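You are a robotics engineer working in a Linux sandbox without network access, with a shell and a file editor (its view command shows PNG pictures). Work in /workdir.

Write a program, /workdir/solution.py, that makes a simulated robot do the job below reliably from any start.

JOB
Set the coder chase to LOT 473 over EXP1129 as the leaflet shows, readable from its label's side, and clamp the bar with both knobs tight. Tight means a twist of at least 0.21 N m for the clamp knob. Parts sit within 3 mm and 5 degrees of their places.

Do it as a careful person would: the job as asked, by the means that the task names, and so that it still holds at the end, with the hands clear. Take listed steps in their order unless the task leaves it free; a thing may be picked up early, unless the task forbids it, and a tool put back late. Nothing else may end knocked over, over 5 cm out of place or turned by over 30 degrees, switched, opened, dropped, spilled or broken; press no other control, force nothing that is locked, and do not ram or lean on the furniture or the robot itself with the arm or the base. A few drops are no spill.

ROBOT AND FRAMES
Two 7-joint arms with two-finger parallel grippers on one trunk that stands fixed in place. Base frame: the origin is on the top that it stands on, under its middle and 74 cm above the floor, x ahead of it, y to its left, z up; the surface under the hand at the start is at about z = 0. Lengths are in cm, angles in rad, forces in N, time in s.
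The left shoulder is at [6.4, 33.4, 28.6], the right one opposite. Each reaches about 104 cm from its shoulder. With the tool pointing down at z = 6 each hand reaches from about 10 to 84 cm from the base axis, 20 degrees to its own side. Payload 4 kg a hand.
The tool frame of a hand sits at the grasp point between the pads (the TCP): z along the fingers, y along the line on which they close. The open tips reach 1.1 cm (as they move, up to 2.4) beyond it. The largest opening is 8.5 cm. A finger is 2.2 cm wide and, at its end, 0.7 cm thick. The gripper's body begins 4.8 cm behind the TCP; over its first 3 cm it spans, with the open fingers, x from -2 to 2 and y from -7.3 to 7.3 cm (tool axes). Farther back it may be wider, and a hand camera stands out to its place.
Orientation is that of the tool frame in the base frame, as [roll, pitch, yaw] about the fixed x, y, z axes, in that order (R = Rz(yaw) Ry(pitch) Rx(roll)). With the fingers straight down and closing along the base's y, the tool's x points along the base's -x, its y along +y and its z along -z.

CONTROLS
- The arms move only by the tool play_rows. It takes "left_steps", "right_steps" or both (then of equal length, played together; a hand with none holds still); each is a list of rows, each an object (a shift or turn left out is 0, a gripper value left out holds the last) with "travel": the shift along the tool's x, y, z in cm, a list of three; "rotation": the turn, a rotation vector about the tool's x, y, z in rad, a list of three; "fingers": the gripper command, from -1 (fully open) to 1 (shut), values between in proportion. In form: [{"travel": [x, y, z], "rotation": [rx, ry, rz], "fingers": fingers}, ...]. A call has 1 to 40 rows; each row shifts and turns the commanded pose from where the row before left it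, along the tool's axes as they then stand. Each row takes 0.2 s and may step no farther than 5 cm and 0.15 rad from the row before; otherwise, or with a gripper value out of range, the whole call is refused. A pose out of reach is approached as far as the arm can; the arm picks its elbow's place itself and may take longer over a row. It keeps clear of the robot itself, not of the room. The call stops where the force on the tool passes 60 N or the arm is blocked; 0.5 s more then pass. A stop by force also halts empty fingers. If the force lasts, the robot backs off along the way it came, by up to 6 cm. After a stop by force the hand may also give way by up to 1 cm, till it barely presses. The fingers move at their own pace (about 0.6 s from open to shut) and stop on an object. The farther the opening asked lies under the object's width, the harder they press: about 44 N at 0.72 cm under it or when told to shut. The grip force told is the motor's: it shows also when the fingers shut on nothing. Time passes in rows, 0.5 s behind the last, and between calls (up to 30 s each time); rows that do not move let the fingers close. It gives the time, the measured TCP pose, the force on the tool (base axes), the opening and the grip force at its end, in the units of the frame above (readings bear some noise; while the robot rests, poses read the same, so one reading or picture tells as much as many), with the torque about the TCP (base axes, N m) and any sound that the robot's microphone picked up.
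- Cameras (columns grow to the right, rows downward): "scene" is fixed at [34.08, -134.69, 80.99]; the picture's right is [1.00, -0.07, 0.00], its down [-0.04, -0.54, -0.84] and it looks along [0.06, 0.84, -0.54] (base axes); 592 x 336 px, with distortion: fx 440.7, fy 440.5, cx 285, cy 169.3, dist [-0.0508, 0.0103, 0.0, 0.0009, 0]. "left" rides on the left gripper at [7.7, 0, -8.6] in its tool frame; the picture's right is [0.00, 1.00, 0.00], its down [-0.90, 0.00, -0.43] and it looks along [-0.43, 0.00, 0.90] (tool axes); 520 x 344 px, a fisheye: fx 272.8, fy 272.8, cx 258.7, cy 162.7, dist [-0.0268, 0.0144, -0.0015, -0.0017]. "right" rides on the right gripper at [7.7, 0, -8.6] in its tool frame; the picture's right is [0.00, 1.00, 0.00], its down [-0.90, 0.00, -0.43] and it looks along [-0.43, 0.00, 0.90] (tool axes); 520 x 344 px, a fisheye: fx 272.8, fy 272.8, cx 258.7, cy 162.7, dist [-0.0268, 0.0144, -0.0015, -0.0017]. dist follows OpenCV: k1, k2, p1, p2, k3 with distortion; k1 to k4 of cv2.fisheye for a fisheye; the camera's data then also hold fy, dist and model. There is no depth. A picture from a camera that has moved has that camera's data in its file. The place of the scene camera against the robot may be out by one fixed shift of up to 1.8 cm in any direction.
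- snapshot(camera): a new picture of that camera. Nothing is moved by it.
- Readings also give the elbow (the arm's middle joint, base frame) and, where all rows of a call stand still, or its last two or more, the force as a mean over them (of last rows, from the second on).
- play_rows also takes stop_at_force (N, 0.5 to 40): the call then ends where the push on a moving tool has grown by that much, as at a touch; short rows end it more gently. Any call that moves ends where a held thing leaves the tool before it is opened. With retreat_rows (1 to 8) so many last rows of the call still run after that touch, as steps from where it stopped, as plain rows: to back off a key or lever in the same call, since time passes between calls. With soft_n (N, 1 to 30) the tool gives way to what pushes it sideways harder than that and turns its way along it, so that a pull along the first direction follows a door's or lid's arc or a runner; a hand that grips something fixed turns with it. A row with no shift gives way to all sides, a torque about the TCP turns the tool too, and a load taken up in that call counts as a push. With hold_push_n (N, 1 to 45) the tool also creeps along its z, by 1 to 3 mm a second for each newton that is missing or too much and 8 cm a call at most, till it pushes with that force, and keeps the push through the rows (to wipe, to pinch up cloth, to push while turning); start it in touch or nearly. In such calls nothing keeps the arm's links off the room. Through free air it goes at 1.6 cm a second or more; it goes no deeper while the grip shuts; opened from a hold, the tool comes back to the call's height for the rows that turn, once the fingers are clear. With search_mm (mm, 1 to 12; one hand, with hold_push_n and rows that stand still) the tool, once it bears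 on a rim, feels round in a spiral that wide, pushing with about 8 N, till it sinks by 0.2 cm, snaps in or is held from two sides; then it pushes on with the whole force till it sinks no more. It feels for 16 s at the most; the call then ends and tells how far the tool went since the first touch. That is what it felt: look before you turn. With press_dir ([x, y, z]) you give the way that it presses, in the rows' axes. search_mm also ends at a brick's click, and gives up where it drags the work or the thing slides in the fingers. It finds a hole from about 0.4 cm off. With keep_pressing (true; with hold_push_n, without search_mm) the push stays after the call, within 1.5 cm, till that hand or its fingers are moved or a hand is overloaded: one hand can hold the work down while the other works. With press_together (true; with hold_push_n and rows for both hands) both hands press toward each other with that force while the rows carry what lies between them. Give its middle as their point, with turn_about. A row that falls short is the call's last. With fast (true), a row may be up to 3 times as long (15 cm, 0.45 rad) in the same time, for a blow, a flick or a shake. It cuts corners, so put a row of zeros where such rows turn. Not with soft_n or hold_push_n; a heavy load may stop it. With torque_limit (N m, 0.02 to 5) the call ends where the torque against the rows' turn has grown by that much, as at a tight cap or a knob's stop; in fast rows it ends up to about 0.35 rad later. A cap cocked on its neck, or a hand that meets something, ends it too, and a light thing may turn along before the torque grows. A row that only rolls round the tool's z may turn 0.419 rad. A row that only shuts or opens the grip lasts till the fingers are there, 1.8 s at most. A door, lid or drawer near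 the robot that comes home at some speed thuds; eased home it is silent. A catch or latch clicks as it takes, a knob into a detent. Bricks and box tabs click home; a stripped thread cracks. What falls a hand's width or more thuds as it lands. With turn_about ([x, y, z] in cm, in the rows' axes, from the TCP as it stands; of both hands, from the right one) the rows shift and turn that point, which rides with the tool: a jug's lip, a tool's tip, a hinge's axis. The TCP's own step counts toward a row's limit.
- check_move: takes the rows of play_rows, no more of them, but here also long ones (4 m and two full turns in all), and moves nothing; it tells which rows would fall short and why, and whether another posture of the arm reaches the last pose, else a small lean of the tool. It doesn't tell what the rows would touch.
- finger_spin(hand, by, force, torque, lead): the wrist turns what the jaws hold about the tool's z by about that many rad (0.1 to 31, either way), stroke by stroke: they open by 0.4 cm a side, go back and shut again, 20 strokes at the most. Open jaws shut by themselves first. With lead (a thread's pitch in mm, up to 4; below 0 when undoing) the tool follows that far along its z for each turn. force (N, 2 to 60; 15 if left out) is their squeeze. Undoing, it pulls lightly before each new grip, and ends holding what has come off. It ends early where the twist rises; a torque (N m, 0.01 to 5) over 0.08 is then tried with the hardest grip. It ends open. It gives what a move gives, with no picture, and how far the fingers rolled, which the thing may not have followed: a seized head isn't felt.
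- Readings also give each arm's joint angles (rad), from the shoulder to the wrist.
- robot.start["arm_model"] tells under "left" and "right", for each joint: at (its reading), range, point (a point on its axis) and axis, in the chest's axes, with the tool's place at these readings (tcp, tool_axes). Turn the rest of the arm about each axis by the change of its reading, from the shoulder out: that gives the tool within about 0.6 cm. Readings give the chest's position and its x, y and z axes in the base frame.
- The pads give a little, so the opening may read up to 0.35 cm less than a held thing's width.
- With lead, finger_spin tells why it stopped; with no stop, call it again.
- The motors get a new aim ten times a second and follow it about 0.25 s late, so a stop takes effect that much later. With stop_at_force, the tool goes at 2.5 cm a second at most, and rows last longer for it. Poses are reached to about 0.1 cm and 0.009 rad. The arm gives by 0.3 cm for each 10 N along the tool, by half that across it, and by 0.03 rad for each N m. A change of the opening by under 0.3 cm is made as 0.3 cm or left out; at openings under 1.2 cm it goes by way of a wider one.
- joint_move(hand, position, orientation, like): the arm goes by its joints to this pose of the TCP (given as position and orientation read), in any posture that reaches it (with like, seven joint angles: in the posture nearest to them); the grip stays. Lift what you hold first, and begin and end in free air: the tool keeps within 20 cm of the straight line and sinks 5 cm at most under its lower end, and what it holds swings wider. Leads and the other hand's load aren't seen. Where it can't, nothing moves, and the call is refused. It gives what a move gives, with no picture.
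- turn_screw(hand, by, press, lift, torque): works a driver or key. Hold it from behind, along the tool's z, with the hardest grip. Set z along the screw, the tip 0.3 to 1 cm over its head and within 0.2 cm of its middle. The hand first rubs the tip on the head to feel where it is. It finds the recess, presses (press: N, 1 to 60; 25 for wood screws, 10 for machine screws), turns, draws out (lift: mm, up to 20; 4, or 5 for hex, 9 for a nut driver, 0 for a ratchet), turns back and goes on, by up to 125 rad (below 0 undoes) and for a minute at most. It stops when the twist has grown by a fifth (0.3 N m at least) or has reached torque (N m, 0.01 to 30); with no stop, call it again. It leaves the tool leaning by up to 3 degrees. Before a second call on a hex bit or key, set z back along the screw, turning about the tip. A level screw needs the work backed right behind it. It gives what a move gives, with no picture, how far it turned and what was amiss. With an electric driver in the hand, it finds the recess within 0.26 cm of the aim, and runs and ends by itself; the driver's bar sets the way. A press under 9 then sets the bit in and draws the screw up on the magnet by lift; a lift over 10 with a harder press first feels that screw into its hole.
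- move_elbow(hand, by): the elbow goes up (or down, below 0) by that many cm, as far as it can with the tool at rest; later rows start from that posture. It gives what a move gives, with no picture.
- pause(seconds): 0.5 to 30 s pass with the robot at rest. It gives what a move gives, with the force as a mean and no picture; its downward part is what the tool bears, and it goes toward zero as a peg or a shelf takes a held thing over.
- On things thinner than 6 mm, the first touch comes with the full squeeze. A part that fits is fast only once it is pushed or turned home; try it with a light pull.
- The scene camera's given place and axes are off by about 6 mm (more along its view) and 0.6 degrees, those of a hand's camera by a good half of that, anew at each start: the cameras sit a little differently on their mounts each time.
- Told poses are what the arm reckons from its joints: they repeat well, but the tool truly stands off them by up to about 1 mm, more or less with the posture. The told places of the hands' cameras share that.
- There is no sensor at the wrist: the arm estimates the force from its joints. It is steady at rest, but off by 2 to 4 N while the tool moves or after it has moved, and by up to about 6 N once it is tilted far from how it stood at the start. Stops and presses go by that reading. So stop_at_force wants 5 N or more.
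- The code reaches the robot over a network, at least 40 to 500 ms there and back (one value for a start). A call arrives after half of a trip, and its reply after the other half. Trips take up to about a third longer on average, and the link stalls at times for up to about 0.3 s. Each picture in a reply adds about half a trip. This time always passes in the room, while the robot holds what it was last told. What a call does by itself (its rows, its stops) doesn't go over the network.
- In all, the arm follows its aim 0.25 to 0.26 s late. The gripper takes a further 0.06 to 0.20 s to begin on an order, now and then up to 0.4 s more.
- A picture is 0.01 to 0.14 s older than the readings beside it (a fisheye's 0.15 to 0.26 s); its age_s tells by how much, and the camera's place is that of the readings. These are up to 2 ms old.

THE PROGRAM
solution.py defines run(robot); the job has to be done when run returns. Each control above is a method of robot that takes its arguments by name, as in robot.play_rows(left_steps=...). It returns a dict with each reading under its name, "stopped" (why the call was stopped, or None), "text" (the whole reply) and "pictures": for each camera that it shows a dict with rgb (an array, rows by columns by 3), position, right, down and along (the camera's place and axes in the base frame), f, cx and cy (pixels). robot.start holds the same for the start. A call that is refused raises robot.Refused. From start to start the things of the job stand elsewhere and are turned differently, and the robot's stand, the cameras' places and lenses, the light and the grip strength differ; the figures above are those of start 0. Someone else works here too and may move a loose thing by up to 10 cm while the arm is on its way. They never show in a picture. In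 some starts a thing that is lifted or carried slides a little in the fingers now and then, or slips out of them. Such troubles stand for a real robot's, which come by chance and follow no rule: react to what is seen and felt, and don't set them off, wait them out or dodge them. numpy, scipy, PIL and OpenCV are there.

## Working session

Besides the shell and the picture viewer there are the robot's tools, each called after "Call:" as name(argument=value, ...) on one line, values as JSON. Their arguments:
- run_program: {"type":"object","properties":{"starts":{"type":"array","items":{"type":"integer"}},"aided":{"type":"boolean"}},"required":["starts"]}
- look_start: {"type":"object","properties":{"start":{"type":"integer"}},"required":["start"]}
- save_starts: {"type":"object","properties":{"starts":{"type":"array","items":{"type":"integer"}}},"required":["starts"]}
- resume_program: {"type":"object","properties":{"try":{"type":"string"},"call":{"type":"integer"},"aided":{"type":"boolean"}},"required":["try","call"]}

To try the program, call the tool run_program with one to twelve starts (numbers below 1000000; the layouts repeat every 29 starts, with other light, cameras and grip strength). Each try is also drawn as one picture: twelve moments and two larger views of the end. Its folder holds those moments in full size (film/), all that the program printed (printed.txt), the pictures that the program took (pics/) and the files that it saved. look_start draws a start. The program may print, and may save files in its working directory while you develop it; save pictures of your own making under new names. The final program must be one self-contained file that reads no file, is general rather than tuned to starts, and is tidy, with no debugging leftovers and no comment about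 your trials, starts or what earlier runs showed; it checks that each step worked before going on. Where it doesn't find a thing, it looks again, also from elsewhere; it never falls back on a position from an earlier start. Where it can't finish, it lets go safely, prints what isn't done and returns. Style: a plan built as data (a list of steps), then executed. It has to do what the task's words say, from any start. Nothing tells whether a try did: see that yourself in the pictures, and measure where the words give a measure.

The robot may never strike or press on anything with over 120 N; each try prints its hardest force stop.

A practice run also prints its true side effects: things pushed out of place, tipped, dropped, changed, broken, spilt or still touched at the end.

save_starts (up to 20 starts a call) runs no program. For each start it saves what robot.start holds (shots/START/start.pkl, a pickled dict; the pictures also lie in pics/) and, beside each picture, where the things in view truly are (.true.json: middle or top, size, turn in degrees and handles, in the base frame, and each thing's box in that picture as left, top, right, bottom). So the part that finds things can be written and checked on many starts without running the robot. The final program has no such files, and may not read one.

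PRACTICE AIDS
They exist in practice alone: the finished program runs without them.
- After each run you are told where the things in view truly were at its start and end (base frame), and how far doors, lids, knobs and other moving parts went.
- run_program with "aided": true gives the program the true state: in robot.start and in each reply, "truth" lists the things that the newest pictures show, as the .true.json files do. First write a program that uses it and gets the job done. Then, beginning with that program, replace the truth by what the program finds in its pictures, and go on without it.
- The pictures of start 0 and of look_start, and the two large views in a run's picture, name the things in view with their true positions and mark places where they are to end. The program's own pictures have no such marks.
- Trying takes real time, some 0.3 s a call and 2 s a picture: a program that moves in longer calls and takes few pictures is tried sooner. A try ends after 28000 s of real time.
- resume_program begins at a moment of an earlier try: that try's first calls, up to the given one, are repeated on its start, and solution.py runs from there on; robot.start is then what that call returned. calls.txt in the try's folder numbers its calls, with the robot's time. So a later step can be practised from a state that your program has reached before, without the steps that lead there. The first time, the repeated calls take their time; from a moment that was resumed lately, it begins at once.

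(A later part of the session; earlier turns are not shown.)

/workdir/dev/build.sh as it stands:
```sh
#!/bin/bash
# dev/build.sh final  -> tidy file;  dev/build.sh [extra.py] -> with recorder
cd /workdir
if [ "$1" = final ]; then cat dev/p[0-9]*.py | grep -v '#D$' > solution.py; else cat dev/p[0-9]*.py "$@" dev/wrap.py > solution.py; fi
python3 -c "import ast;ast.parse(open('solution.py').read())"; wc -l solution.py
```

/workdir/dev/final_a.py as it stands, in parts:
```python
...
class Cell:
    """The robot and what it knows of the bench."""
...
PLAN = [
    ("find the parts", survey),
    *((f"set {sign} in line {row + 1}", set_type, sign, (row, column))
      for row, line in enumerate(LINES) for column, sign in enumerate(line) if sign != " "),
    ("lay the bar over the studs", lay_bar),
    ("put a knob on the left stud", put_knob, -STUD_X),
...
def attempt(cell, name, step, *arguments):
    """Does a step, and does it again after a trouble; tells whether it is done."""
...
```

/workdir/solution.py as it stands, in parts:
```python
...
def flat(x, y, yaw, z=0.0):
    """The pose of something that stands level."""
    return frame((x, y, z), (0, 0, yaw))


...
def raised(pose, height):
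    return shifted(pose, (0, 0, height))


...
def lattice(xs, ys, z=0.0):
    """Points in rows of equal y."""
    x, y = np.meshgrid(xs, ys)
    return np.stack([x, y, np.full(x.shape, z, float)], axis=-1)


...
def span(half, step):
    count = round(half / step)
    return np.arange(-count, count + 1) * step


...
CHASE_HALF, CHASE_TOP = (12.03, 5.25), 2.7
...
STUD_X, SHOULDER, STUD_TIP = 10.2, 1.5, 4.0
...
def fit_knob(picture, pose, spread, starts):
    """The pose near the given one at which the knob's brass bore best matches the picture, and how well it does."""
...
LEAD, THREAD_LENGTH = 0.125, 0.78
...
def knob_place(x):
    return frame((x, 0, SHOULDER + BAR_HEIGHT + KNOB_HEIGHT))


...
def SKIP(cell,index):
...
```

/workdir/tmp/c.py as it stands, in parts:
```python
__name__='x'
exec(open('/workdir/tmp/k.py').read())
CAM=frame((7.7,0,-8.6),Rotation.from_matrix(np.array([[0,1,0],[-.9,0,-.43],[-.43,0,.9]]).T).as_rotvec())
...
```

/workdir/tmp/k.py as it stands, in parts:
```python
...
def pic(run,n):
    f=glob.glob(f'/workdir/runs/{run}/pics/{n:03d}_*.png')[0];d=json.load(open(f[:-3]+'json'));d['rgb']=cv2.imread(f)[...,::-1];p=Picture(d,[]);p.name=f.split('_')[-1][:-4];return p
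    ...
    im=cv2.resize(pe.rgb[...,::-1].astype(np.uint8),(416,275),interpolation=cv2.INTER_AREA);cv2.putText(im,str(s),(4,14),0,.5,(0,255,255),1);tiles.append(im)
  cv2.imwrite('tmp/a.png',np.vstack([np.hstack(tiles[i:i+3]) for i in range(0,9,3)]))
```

```bash
cd /workdir; dev/build.sh final; awk 'length>120' solution.py; nproc; for b in $(ls runs | cut -c1-3 | sort -u | tail -26); do n=$(ls -d runs/${b}_* | wc -l); echo $b n=$n $(grep -h "^real" runs/${b}_*/log.txt 2>/dev/null | awk '{print $2}' | sort -n | tr '\n' ' '); done | awk 'NF>2'; cat > tmp/eq.py <<'EOF'
import pickle,types,sys,numpy as np,time,glob,cv2
def load(path,name):
    m=types.ModuleType(name);sys.modules[name]=m;exec(compile(open(path).read(),path,'exec'),m.__dict__);return m
which=sys.argv[1];m=load({'a':'dev/final_a.py','b':'solution.py'}[which],'sol')
run=sys.argv[2]
log=open(f'runs/{run}/log.txt').read().split('\n')
i=next(i for i,l in enumerate(log) if 'the fallen block' in l and l.startswith('take'))
head=[l for l in log[:i] if l.startswith('=====')][-1].split();idx,call=int(head[1]),int(head[-1])
end=int([l for l in log[i:] if l.startswith('=====')][0].split()[-1])
K=pickle.load(open(f'runs/{run}/rec.pkl','rb'))
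def unpack(r):
    if isinstance(r,dict) and r.get('pictures'):
        r=dict(r);r['pictures']={c:{**d,'rgb':cv2.imdecode(d['rgb'],1)} for c,d in r['pictures'].items()}
    return r
class R:
    class Refused(Exception): pass
    start=unpack(K['start']);i=call;same=0
    def __getattr__(s,k):
        def f(**a):
            n,b,r=K['rec'][s.i];s.i+=1
            assert n==k,f'diverged at {s.i}'
            s.same+=a==b
            if isinstance(r,str): raise s.Refused(r)
            return unpack(r)
        return f
r=R();cell=m.Cell(r)
class U(pickle.Unpickler):
    def persistent_load(s,k): return {'robot':r,'cell':cell,'bank':cell.bank}.get(k) if k in('robot','cell','bank') else getattr(m,k)
vars(cell).update(U(open(f'runs/{run}/state{idx}.pkl','rb')).load())
t=time.time();print(run,idx,m.attempt(cell,*m.PLAN[idx]),'calls',r.i-call,'of',end-call,'same',r.same,round(time.time()-t))
EOF
for r in $(grep -l "^take .* the fallen block" runs/050_*/log.txt | cut -d/ -f2 | head -3); do (timeout 80 python3 tmp/eq.py b $r 2>&1 | tail -3) & done; wait
```

```text
2413 solution.py
2
030 n=10 686 1462 1600 1657 1730 1750 1778 1788 1941 2439
031 n=9 1958 2018 2109 2121 2285 2338 2445 2517 2553
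032 n=1 861
033 n=1 802
034 n=10 661 1587 1617 1620 1648 1655 1710 1716 1759 1765
035 n=1 144
036 n=12 1893 1984 2063 2082 2148 2174 2193 2408 2420 2668 2672 2842
037 n=1 247
038 n=1 2406
039 n=1 2151
040 n=1 6947
041 n=10 1791 1823 1832 1841 1909 1959 2049 2070 2130 2321
044 n=3 1158 1201 1524
045 n=4 284 996 1041 1125
046 n=1 149
047 n=1 67
048 n=1 66
049 n=1 33
050 n=10 1636 1664 1706 1800 1853 1893 1931 1962 2129 3007
051 n=1 859
052 n=1 501
053 n=1 707
055 n=1 1388
```

```bash
cd /workdir; L=$(grep -l "^take .* the fallen block" runs/04[1-5]_*/log.txt runs/036_*/log.txt | cut -d/ -f2); echo $L; for r in $(echo $L | cut -d' ' -f1,2); do (timeout 70 python3 tmp/eq.py b $r 2>&1 | tail -3) & done; wait
```

```text
041_start135 041_start137 036_start122 036_start128 036_start131
set 4 in line 1: the type 4 was not gripped
041_start137 4 True calls 60 of 60 same 57 45
set 4 in line 1: the type 4 was not gripped
set 4 in line 1: the fallen block slipped out of the fingers
041_start135 4 True calls 87 of 87 same 83 59
```

```bash
cd /workdir; diff dev/final_a.py solution.py | grep '^>' | cut -c3-; python3 - <<'EOF'
import ast,re
s=open('solution.py').read();t=ast.parse(s)
names=[n.name for n in ast.walk(t) if isinstance(n,(ast.FunctionDef,ast.ClassDef))]+[x.id for n in t.body if isinstance(n,ast.Assign) for tg in n.targets for x in ast.walk(tg) if isinstance(x,ast.Name)]
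print('unused:',[n for n in names if len(re.findall(r'\b'+n+r'\b',s))<2]); print('dups:',{n for n in [x.name for x in t.body if isinstance(x,(ast.FunctionDef,ast.ClassDef))]+[x.id for n in t.body if isinstance(n,ast.Assign) for tg in n.targets for x in ast.walk(tg) if isinstance(x,ast.Name)] if names.count(n)>1}); print('\n\n\n\n' in s, re.findall(r'\bD\(|#D|SKIP|open\(',s))
EOF
```

```text
KNOB_HEIGHT, KNOB_BORE, STAR_HEIGHT, HUB_RADIUS = 1.9, 0.55, 1.2, 0.85
# How the parts rest on a spot of the bench.  A block that is not upright counts as a part of the kind "fallen",
# and a knob as one of the kind "tipped": that stands on its edge, leans on its hub or lies on its head.
ON_ITS_EDGE, LEANING = frame((0.6, 0, 1.41), (0, math.pi / 2, 0)), frame((0.47, 0, 1.85), (0, 0.9, 0))
RESTS = {"fallen": [UPRIGHT["type"], *LYING, ON_ITS_HEAD],
         "tipped": [UPRIGHT["knob"], ON_ITS_EDGE, LEANING, ON_ITS_HEAD]}
        noun = {"fallen": "block", "tipped": "knob"}.get(self.kind, self.sign)
        return f"the {self.kind} {noun}".strip()
        count = {"type": 1, "fallen": 2, "bar": 2, "knob": 12, "tipped": 4}[self.kind]
        if self.kind in ("knob", "tipped"):
def ring(radius, heights):
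    return np.array([(radius * math.cos(a), radius * math.sin(a), z) for a in span(3, 0.4) for z in heights])


STAR = np.array([(-1.12 * math.cos(a) + x, 1.12 * math.sin(a) + y, z)
                 for a in span(0.8 * math.pi, 0.4 * math.pi) for x, y, z in ring(0.47, (0, -STAR_HEIGHT))])
BORE, HUB = ring(KNOB_BORE, (0,)), ring(HUB_RADIUS, (-STAR_HEIGHT, -KNOB_HEIGHT))


def silhouette(part, eye, points):
    """What a block, or the blue of a knob, hides from the eye of a lattice of points on the ground below it."""
    if part.kind == "tipped":
        bodies = [(STAR, 1), (BORE if apply(inverse(part.pose), eye)[2] > 0 else HUB, 0)]
    else:
        bodies = [(apply(b.pose, (b.half - 0.05) * list(itertools.product((-1, 1), repeat=3))), 1)
                  for b in part.boxes()]
    for body, value in bodies:
        corners = (cast(apply(part.pose, body), eye) - points[0, 0])[:, :2] / step
        cv2.fillConvexPoly(image, cv2.convexHull(np.int32(16 * corners)), value, shift=4)
    """What something covers, from an eye, of a lattice on the ground, and what is seen of the lattice."""
def blue_blot(picture, spot, known):
    """What is of a deeper blue than the bench at that spot, beside the known solids."""
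    points = lattice(span(3.5, 0.0625), span(3.5, 0.0625)) + cast(spot, picture.eye)
    seen = picture.sees(points, [solid.grown(0.25) for solid in known])
    return Blot(picture.eye, points, np.clip(picture.at(picture.blue, points) / 0.2 - 0.8, 0, 1) * seen, seen)


    """The red or black blot at that spot, beside the known solids."""
def fit_silhouettes(blots, spot, rests, kind="fallen"):
    """The part at about that spot, resting in one of these ways, whose outline best matches the blots."""
            cover = silhouette(Part(kind, flat(*values) @ rest), blot.eye, blot.points)
            fits.append(Part(kind, flat(*fit.x) @ rest, match=1 - fit.fun))
def blue_spots(picture, also, least):
    """Where a picture shows spots of a deeper blue than the bench's, at least so solid (up to 1)."""
    return [spot for spot in peaks(blur(deep, 4.0) * (picture.sharpness(points) > 3.5), points, least, 2.0)
            if picture.sees(spot + lattice((-1, 1), (-1, 1)), also).all()]


def find_knobs(picture, also):
    """The upright knobs that a picture shows: blue spots with a brass bore."""
    for spot in blue_spots(picture, also, 0.45):
        pose, match = fit_knob(picture, frame((*spot[:2], KNOB_HEIGHT)), (0.3, 0.3, 0, 0, 0, 0), starts)
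        knobs.append(Part("knob", pose, "", match, picture.sharpness(spot)))
def find_tipped(picture, known):
    """Where knobs may have tipped over: blue spots of about that shape, beside the known solids."""
    return [spot for spot in blue_spots(picture, known, 0.3)
            if fit_silhouettes([blue_blot(picture, spot, known)], spot, RESTS["tipped"], "tipped").match > 0.7]


    if part.kind in RESTS:
        starts = [pose @ frame((x, y, 0)) for x, y in ((0, 0), (0.6, 0), (-0.6, 0), (0, 0.6), (0, -0.6))]
        fits = [fit_mount(pictures, start, chase_outlines(self.filled), self.on_chase()) for start in starts]
        mount, pose, met = max(fits, key=lambda fit: fit[2])
def tipped_grips():
    """Aslant, a knob on its side can be stood up and one on its head be set on its edge."""
    for side in (1, -1):
        for lean, cost in ((0.45, 0), (0.68, 0.2), (0.79, 0.2), (0.9, 0.4), (1.57, 1)):
            yield pinch((0, 0, -STAR_HEIGHT / 2), 0, side * lean, 0.3, 3.0, cost)
        yield pinch((0.5 * side, 0, -0.85), 0, side * 2.36, 0, 3.0, 1)


    "tipped": list(tipped_grips()),
    """How to stand a fallen part up or, failing that, to lay it where that can be done."""
    kind, sides = ("type", LYING) if part.kind == "fallen" else ("knob", [ON_ITS_EDGE])
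    aslant = [grip for grip in GRIPS[part.kind] if from_above(UPRIGHT[kind], grip)]
    for rest, grips in ((UPRIGHT[kind], GRIPS[kind][:1]), *((side, aslant) for side in sides)):
    rests = RESTS.get(part.kind) or [UPRIGHT[part.kind]]
    rest = next(rest for rest in rests + [rest @ flat(0, 0, math.pi) for rest in rests] if from_above(rest, grip))
    Any hold on a part that is not upright will do, since that is looked at again after it is set down.
    if part.kind in RESTS:
    if part.kind not in RESTS:
def tipped_knob(cell, pictures, spot):
    """The knob at that spot if it is not upright, else None."""
    mistaken = [part for part in cell.loose() if part.kind == "knob" and apart(part.pose, frame(spot))[0] < 2.5]
    blots = [blue_blot(picture, spot, cell.low_solids(frame(spot), mistaken)) for picture in pictures]
    knob = fit_silhouettes(blots, spot, RESTS["tipped"], "tipped")
    if knob.match < 0.65 or knob.pose[2, 2] > 0.9:
        return None
    for part in mistaken:
        cell.forget(part)
    return knob


def examine(cell, kind, spot):
    """The part of that kind that has fallen at that spot; None if there is none."""
    if kind == "knob":
        return tipped_knob(cell, pictures, spot)
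    part = fit_silhouettes(blots, spot, RESTS["fallen"])
def suspects(cell, kind, picture):
    """The spots at which the picture may show a tipped knob, or a fallen block on the bench or on the chase."""
    known = cell.low_solids(picture.pose, reach=90)
    if kind != "type":
        return find_tipped(picture, known) if kind == "knob" else []
    spots = find_fallen(picture, known)
    """A loose part of that kind.  If none is known it is looked for, and what has fallen is stood up.

    Once a knob was lost, any knob is examined first, since one that leans looks upright from its head's side.
    """
    def unexamined(spots):
        return [spot for spot in spots if all(np.linalg.norm(spot - other) > 2.5 for other in cleared)]

        return unexamined(spot for picture in cell.pictures[-1:] for spot in suspects(cell, kind, picture))
            part = max(known(), key=lambda part: part.match)
            found = unexamined([part.pose[:3, 3]]) if kind == "knob" and kind in cell.last_seen else []
            if not found:
                return part
        fallen, cell.pictures = examine(cell, kind, found[0]), []
            cell.last_seen[sign or kind] = fallen.pose
unused: ['run', '__str__']
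dups: set()
True []
```

```bash
cd /workdir; python3 - <<'EOF'
import re,ast
s=open('solution.py').read();t=re.sub(r'\n{4,}','\n\n\n',s);assert ast.dump(ast.parse(s))==ast.dump(ast.parse(t));open('solution.py','w').write(t)
EOF
cp solution.py dev/final_b.py
```

```text
(no output)
```

Call:
run_program(starts=[162,163,164,165])

```text
start 162: the program ran to its end; ended at 1407 s after 821 calls; force stops 0; side effects: none; picture: runs/056_start162/film.png
truly, at the start (base frame, cm): coder chase middle [36.2, -28.5, 3.4], turned -56.0 degrees; letter l type block middle [36.3, -58.5, 1.9], turned -34.0 degrees; letter o type block middle [8.4, -1.1, 1.9], turned -147.0 degrees; letter t type block middle [35.6, -52.2, 1.9], turned -113.0 degrees; four type block middle [45.6, -13.2, 1.9], turned 142.0 degrees; seven type block middle [46.9, -53.5, 1.9], turned 114.0 degrees; three type block middle [20.2, 1.4, 1.9], turned -37.0 degrees; letter e type block middle [65.1, -40.9, 1.9], turned -7.0 degrees; letter x type block middle [35.1, -3.8, 1.9], turned 41.0 degrees; letter p type block middle [61.7, -35.0, 1.9], turned -71.0 degrees; one type block middle [20.9, -36.4, 1.9], turned -21.0 degrees; one type block middle [54.5, -21.9, 1.9], turned 53.0 degrees; two type block middle [15.5, -27.4, 1.9], turned -178.0 degrees; nine type block middle [58.0, -38.3, 1.9], turned -47.0 degrees; clamp bar middle [43.7, -20.3, 0.5], turned -47.0 degrees; clamp knob middle [27.7, -1.7, 1.0], turned -82.0 degrees
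truly, at the end (base frame, cm): coder chase middle [36.2, -28.4, 3.4], turned -56.0 degrees; four type block middle [39.6, -28.9, 2.3], turned -56.0 degrees; seven type block middle [40.9, -30.7, 2.3], turned -56.0 degrees; letter e type block middle [30.3, -24.3, 2.3], turned -57.0 degrees; letter x type block middle [31.5, -26.2, 2.3], turned -56.0 degrees; letter p type block middle [32.8, -28.1, 2.3], turned -56.0 degrees; one type block middle [34.0, -29.9, 2.3], turned -56.0 degrees; one type block middle [35.3, -31.8, 2.3], turned -56.0 degrees; two type block middle [36.5, -33.7, 2.3], turned -56.0 degrees; nine type block middle [37.8, -35.5, 2.3], turned -56.0 degrees; clamp bar middle [36.2, -28.5, 4.7], turned -56.0 degrees; clamp knob middle [41.9, -36.9, 6.1], turned -169.0 degrees; clamp knob middle [30.5, -20.0, 6.1], turned -130.0 degrees; leaflet middle [57.9, -2.7, 13.3], turned -47.0 degrees
The chase is set and clamped.

start 163: the program ran to its end; ended at 1602 s after 961 calls; force stops 0; side effects: none; picture: runs/056_start163/film.png
truly, at the start (base frame, cm): coder chase middle [26.9, 33.0, 3.4], turned 51.0 degrees; letter o type block middle [38.6, 64.6, 1.9], turned -80.0 degrees; letter t type block middle [2.3, 14.9, 1.9], turned 101.0 degrees; four type block middle [57.3, 55.3, 1.9], turned 144.0 degrees; seven type block middle [21.4, -0.5, 1.9], turned -110.0 degrees; three type block middle [44.9, 19.8, 1.9], turned -61.0 degrees; letter e type block middle [22.8, 5.1, 1.9], turned 123.0 degrees; letter x type block middle [53.1, 23.6, 1.9], turned -146.0 degrees; letter p type block middle [32.9, 22.2, 1.9], turned -39.0 degrees; one type block middle [20.5, 51.0, 1.9], turned -25.0 degrees; one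 type block middle [35.1, 27.1, 1.9], turned -145.0 degrees; two type block middle [65.9, 40.0, 1.9], turned -28.0 degrees; nine type block middle [12.9, 22.0, 1.9], turned 41.0 degrees; clamp bar middle [38.8, 20.9, 0.5], turned -132.0 degrees; clamp knob middle [51.5, 32.8, 1.0], turned -50.0 degrees; clamp knob middle [25.9, 10.2, 1.0], turned -170.0 degrees
truly, at the end (base frame, cm): coder chase middle [26.9, 33.0, 3.4], turned 51.0 degrees; letter l type block middle [20.6, 29.4, 2.3], turned 51.0 degrees; letter o type block middle [22.0, 31.1, 2.3], turned 49.0 degrees; letter t type block middle [23.4, 32.9, 2.3], turned 51.0 degrees; four type block middle [26.3, 36.4, 2.3], turned 50.0 degrees; seven type block middle [27.7, 38.1, 2.3], turned 50.0 degrees; three type block middle [29.1, 39.9, 2.3], turned 51.0 degrees; letter e type block middle [24.6, 26.1, 2.3], turned 51.0 degrees; letter x type block middle [26.1, 27.9, 2.3], turned 51.0 degrees; letter p type block middle [27.5, 29.7, 2.3], turned 51.0 degrees; one type block middle [30.3, 33.1, 2.3], turned 51.0 degrees; one type block middle [28.9, 31.4, 2.3], turned 51.0 degrees; two type block middle [31.7, 34.9, 2.3], turned 50.0 degrees; nine type block middle [33.1, 36.6, 2.3], turned 51.0 degrees; clamp bar middle [26.9, 33.0, 4.7], turned 51.0 degrees; clamp knob middle [20.4, 25.1, 6.1], turned -64.0 degrees
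set L in line 1: the type L was not gripped
The chase is set and clamped.

start 164: the program ran to its end; ended at 1523 s after 825 calls; force stops 0; side effects: none; picture: runs/056_start164/film.png
truly, at the start (base frame, cm): coder chase middle [37.1, -23.4, 3.4], turned -48.0 degrees; letter l type block middle [36.0, -35.0, 1.9], turned 55.0 degrees; letter o type block middle [6.0, -12.4, 1.9], turned -119.0 degrees; letter t type block middle [67.8, -38.1, 1.9], turned -35.0 degrees; four type block middle [28.6, 0.2, 1.9], turned 149.0 degrees; seven type block middle [49.7, -59.5, 1.9], turned -109.0 degrees; three type block middle [10.3, 3.0, 1.9], turned 111.0 degrees; letter e type block middle [37.3, -58.0, 1.9], turned -90.0 degrees; letter x type block middle [43.6, -9.2, 1.9], turned -150.0 degrees; letter p type block middle [60.0, -38.0, 1.9], turned -80.0 degrees; one type block middle [18.4, -30.7, 1.9], turned -134.0 degrees; one type block middle [68.7, -27.4, 1.9], turned -164.0 degrees; two type block middle [9.5, -18.7, 1.9], turned 154.0 degrees; nine type block middle [55.4, -34.7, 1.9], turned 57.0 degrees; clamp bar middle [42.6, -16.0, 0.5], turned 134.0 degrees; clamp knob middle [56.7, -29.4, 1.0], turned -54.0 degrees
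truly, at the end (base frame, cm): coder chase middle [37.1, -23.5, 3.4], turned -48.0 degrees; letter l type block middle [34.4, -16.8, 2.3], turned -48.0 degrees; letter o type block middle [36.0, -18.4, 2.3], turned -48.0 degrees; letter t type block middle [37.5, -20.1, 2.3], turned -48.0 degrees; four type block middle [40.5, -23.4, 2.3], turned -48.0 degrees; seven type block middle [42.0, -25.1, 2.3], turned -48.0 degrees; three type block middle [43.5, -26.8, 2.3], turned -47.0 degrees; letter e type block middle [30.6, -20.2, 2.3], turned -48.0 degrees; letter x type block middle [32.1, -21.9, 2.3], turned -48.0 degrees; letter p type block middle [33.6, -23.6, 2.3], turned -48.0 degrees; one type block middle [35.2, -25.3, 2.3], turned -48.0 degrees; one type block middle [36.6, -26.9, 2.3], turned -48.0 degrees; two type block middle [38.2, -28.6, 2.3], turned -48.0 degrees; nine type block middle [39.7, -30.3, 2.3], turned -48.0 degrees; clamp bar middle [37.0, -23.5, 4.7], turned 132.0 degrees; clamp knob middle [44.0, -31.0, 6.1], turned -69.0 degrees
set L in line 1: the type L was not gripped
The chase is set and clamped.

start 165: the program ran to its end; ended at 1346 s after 826 calls; force stops 0; side effects: none; picture: runs/056_start165/film.png
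truly, at the start (base frame, cm): coder chase middle [35.7, -26.5, 3.4], turned -45.0 degrees; letter l type block middle [64.1, -39.1, 1.9], turned 148.0 degrees; letter o type block middle [40.3, -2.8, 1.9], turned 43.0 degrees; letter t type block middle [29.4, -39.8, 1.9], turned 175.0 degrees; four type block middle [40.3, -9.8, 1.9], turned 68.0 degrees; seven type block middle [59.5, -36.0, 1.9], turned -161.0 degrees; three type block middle [21.0, 4.4, 1.9], turned 58.0 degrees; letter e type block middle [38.7, -61.5, 1.9], turned -15.0 degrees; letter x type block middle [24.8, -30.4, 1.9], turned 73.0 degrees; letter p type block middle [63.6, -50.8, 1.9], turned 96.0 degrees; one type block middle [29.6, 1.1, 1.9], turned -28.0 degrees; one type block middle [51.8, -25.4, 1.9], turned 65.0 degrees; two type block middle [17.2, -20.7, 1.9], turned -109.0 degrees; nine type block middle [64.3, -27.0, 1.9], turned -56.0 degrees; clamp bar middle [37.8, -16.0, 0.5], turned 135.0 degrees; clamp knob middle [33.4, -3.4, 1.0], turned -85.0 degrees
truly, at the end (base frame, cm): coder chase middle [35.7, -26.5, 3.4], turned -45.0 degrees; letter l type block middle [32.8, -19.9, 2.3], turned -46.0 degrees; letter o type block middle [34.3, -21.5, 2.3], turned -45.0 degrees; letter t type block middle [35.9, -23.1, 2.3], turned -45.0 degrees; four type block middle [39.1, -26.3, 2.3], turned -45.0 degrees; seven type block middle [40.7, -27.9, 2.3], turned -45.0 degrees; three type block middle [42.3, -29.5, 2.3], turned -45.0 degrees; letter e type block middle [29.1, -23.5, 2.3], turned -45.0 degrees; letter x type block middle [30.6, -25.2, 2.3], turned -45.0 degrees; letter p type block middle [32.3, -26.8, 2.3], turned -45.0 degrees; one type block middle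 [33.9, -28.4, 2.3], turned -45.0 degrees; one type block middle [35.4, -30.0, 2.3], turned -45.0 degrees; two type block middle [37.0, -31.5, 2.3], turned -46.0 degrees; nine type block middle [38.6, -33.2, 2.3], turned -46.0 degrees; clamp bar middle [35.7, -26.5, 4.7], turned 135.0 degrees; clamp knob middle [42.9, -33.8, 6.1], turned -156.0 degrees
set L in line 1: the type L was not gripped
set 2 in line 2: the type 2 has to be taken in another way
The chase is set and clamped.
```

```bash
cd /workdir; cmp solution.py runs/056_start162/solution.py && echo same; cat > tmp/k2.py <<'EOF'
__name__='x'
exec(open('/workdir/tmp/k.py').read())
tiles=[]
for s,(x,y,a) in {162:(36.2,-28.4,-56),163:(26.9,33.0,51),164:(37.1,-23.5,-48),165:(35.7,-26.5,-45)}.items():
    run=f'056_start{s}';ns=sorted({int(f.split('/')[-1].split('_')[0]) for f in glob.glob(f'/workdir/runs/{run}/pics/*.png')})[-4:]
    ch=flat(x,y,math.radians(a),CHASE_TOP);out=[]
    for sx,(b,e) in zip((-STUD_X,STUD_X),(ns[:2],ns[2:])):
        pb,pe=pic(run,b),pic(run,e)
        p0,m0=fit_knob(pb,ch@raised(knob_place(sx),THREAD_LENGTH),(.4,.4,0,0,0,0),lattice(span(1,.2),span(1,.2)).reshape(-1,3))
        p1,m1=fit_knob(pe,p0,(.03,.03,.6,0,0,0),[(0,0,z) for z in span(1.5,.15)])
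        out+=[float(round((p1-p0)[2,3],2)),float(round(m1,2))]
        im=pe.rgb[...,::-1].astype(np.uint8).copy();cv2.putText(im,str(s),(4,14),0,.5,(0,255,255),1);tiles.append(cv2.resize(im,(390,258),interpolation=cv2.INTER_AREA))
    print(s,ns,out)
cv2.imwrite('tmp/a.png',np.vstack([np.hstack(tiles[0::2]),np.hstack(tiles[1::2])]))
EOF
timeout 60 python3 tmp/k2.py
```

```text
same
162 [507, 692, 694, 875] [-0.68, 0.98, -0.85, 0.98]
163 [610, 818, 822, 1019] [-0.77, 0.99, -0.73, 0.99]
164 [498, 697, 699, 881] [-0.62, 0.98, -0.89, 0.98]
165 [484, 692, 694, 879] [-0.62, 0.98, -0.79, 0.97]
```

View /workdir/tmp/a.png

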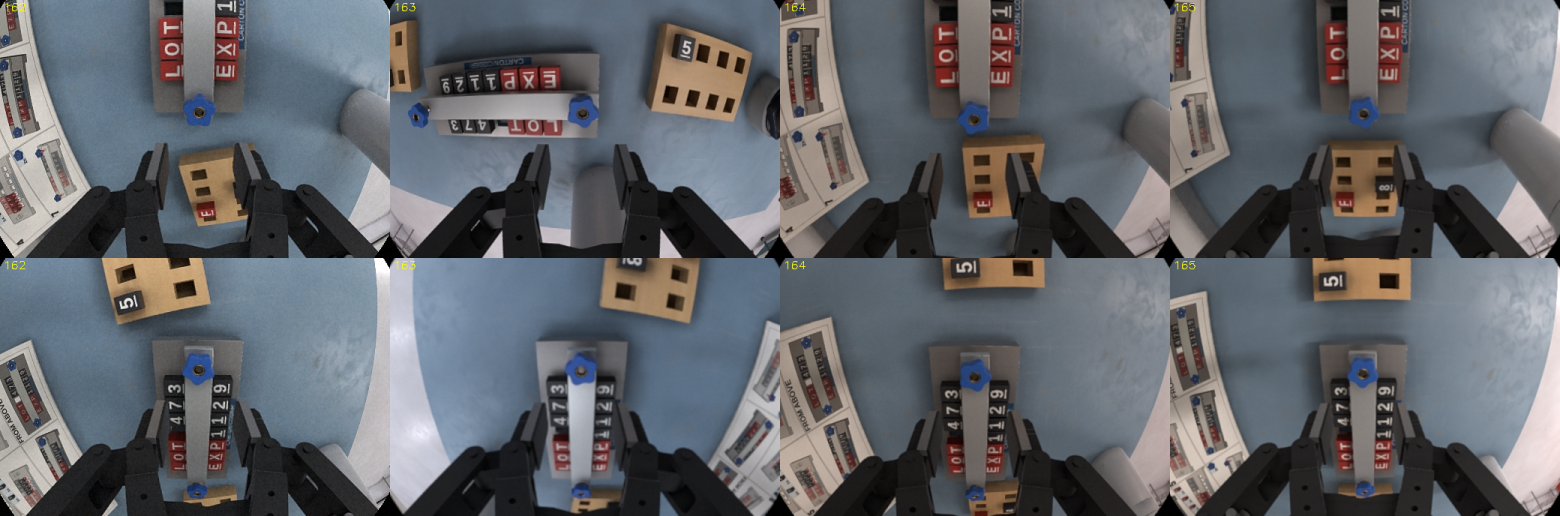

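```bash
cd /workdir; cat > tmp/f.py <<'EOF'
import glob,json,cv2,numpy as np
rows=[]
for run in ('054_start156','054_start160','054_start161','056_start163','056_start164','056_start165'):
    fs=sorted((f for f in glob.glob(f'runs/{run}/pics/*.png') if 'scene' not in f),key=lambda f:int(f.split('/')[-1].split('_')[0]))
    z=[json.load(open(f[:-3]+'json'))['position'][2] for f in fs]
    i=next((i for i in range(3,len(z)-1) if z[i]<16.5 and z[i+1]>27.5),None)
    print(run,i and fs[i])
    i=i or 20
    row=[]
    for f in fs[i-1:i+6]:
        im=cv2.resize(cv2.imread(f),(260,172),interpolation=cv2.INTER_AREA);cv2.putText(im,run[-3:]+':'+f.split('/')[-1][:3],(4,14),0,.45,(0,255,255),1);row.append(im)
    rows.append(np.hstack(row))
cv2.imwrite('tmp/a.png',np.vstack(rows))
EOF
timeout 30 python3 tmp/f.py
```

```text
054_start156 runs/054_start156/pics/247_right.png
054_start160 runs/054_start160/pics/407_right.png
054_start161 runs/054_start161/pics/258_left.png
056_start163 runs/056_start163/pics/077_right.png
056_start164 runs/056_start164/pics/083_right.png
056_start165 runs/056_start165/pics/080_right.png
```

View /workdir/tmp/a.png

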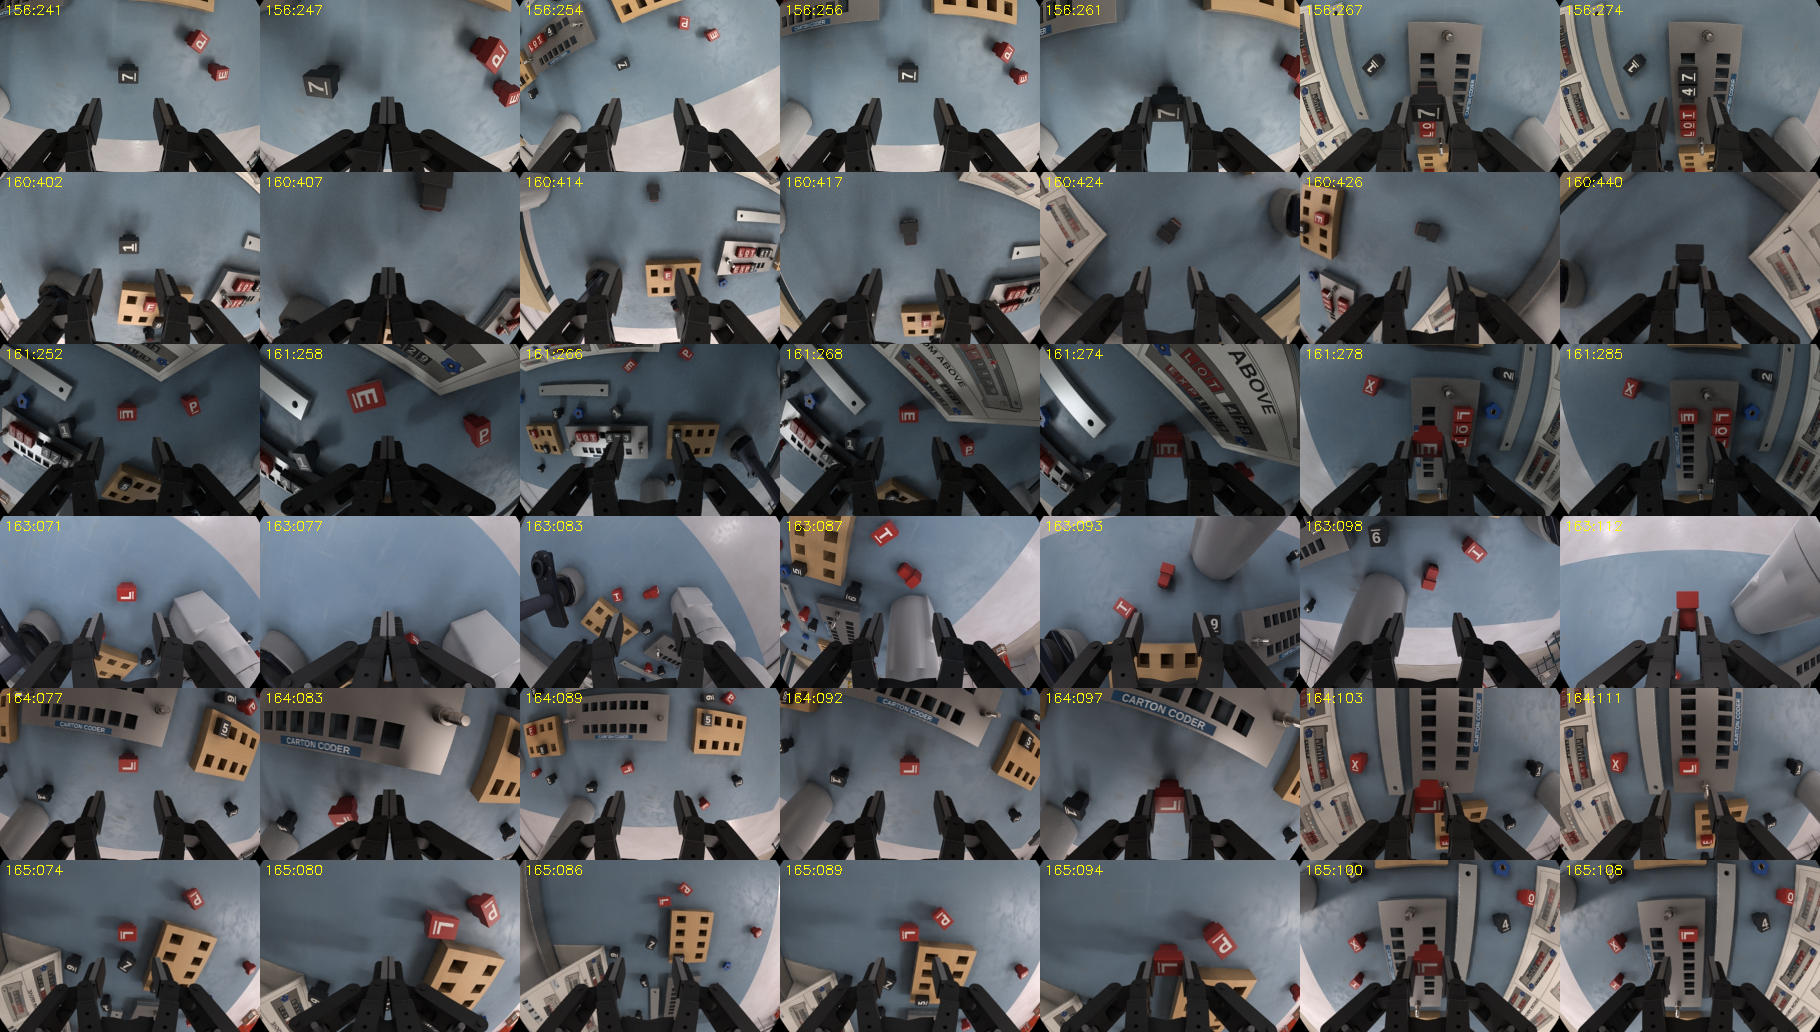

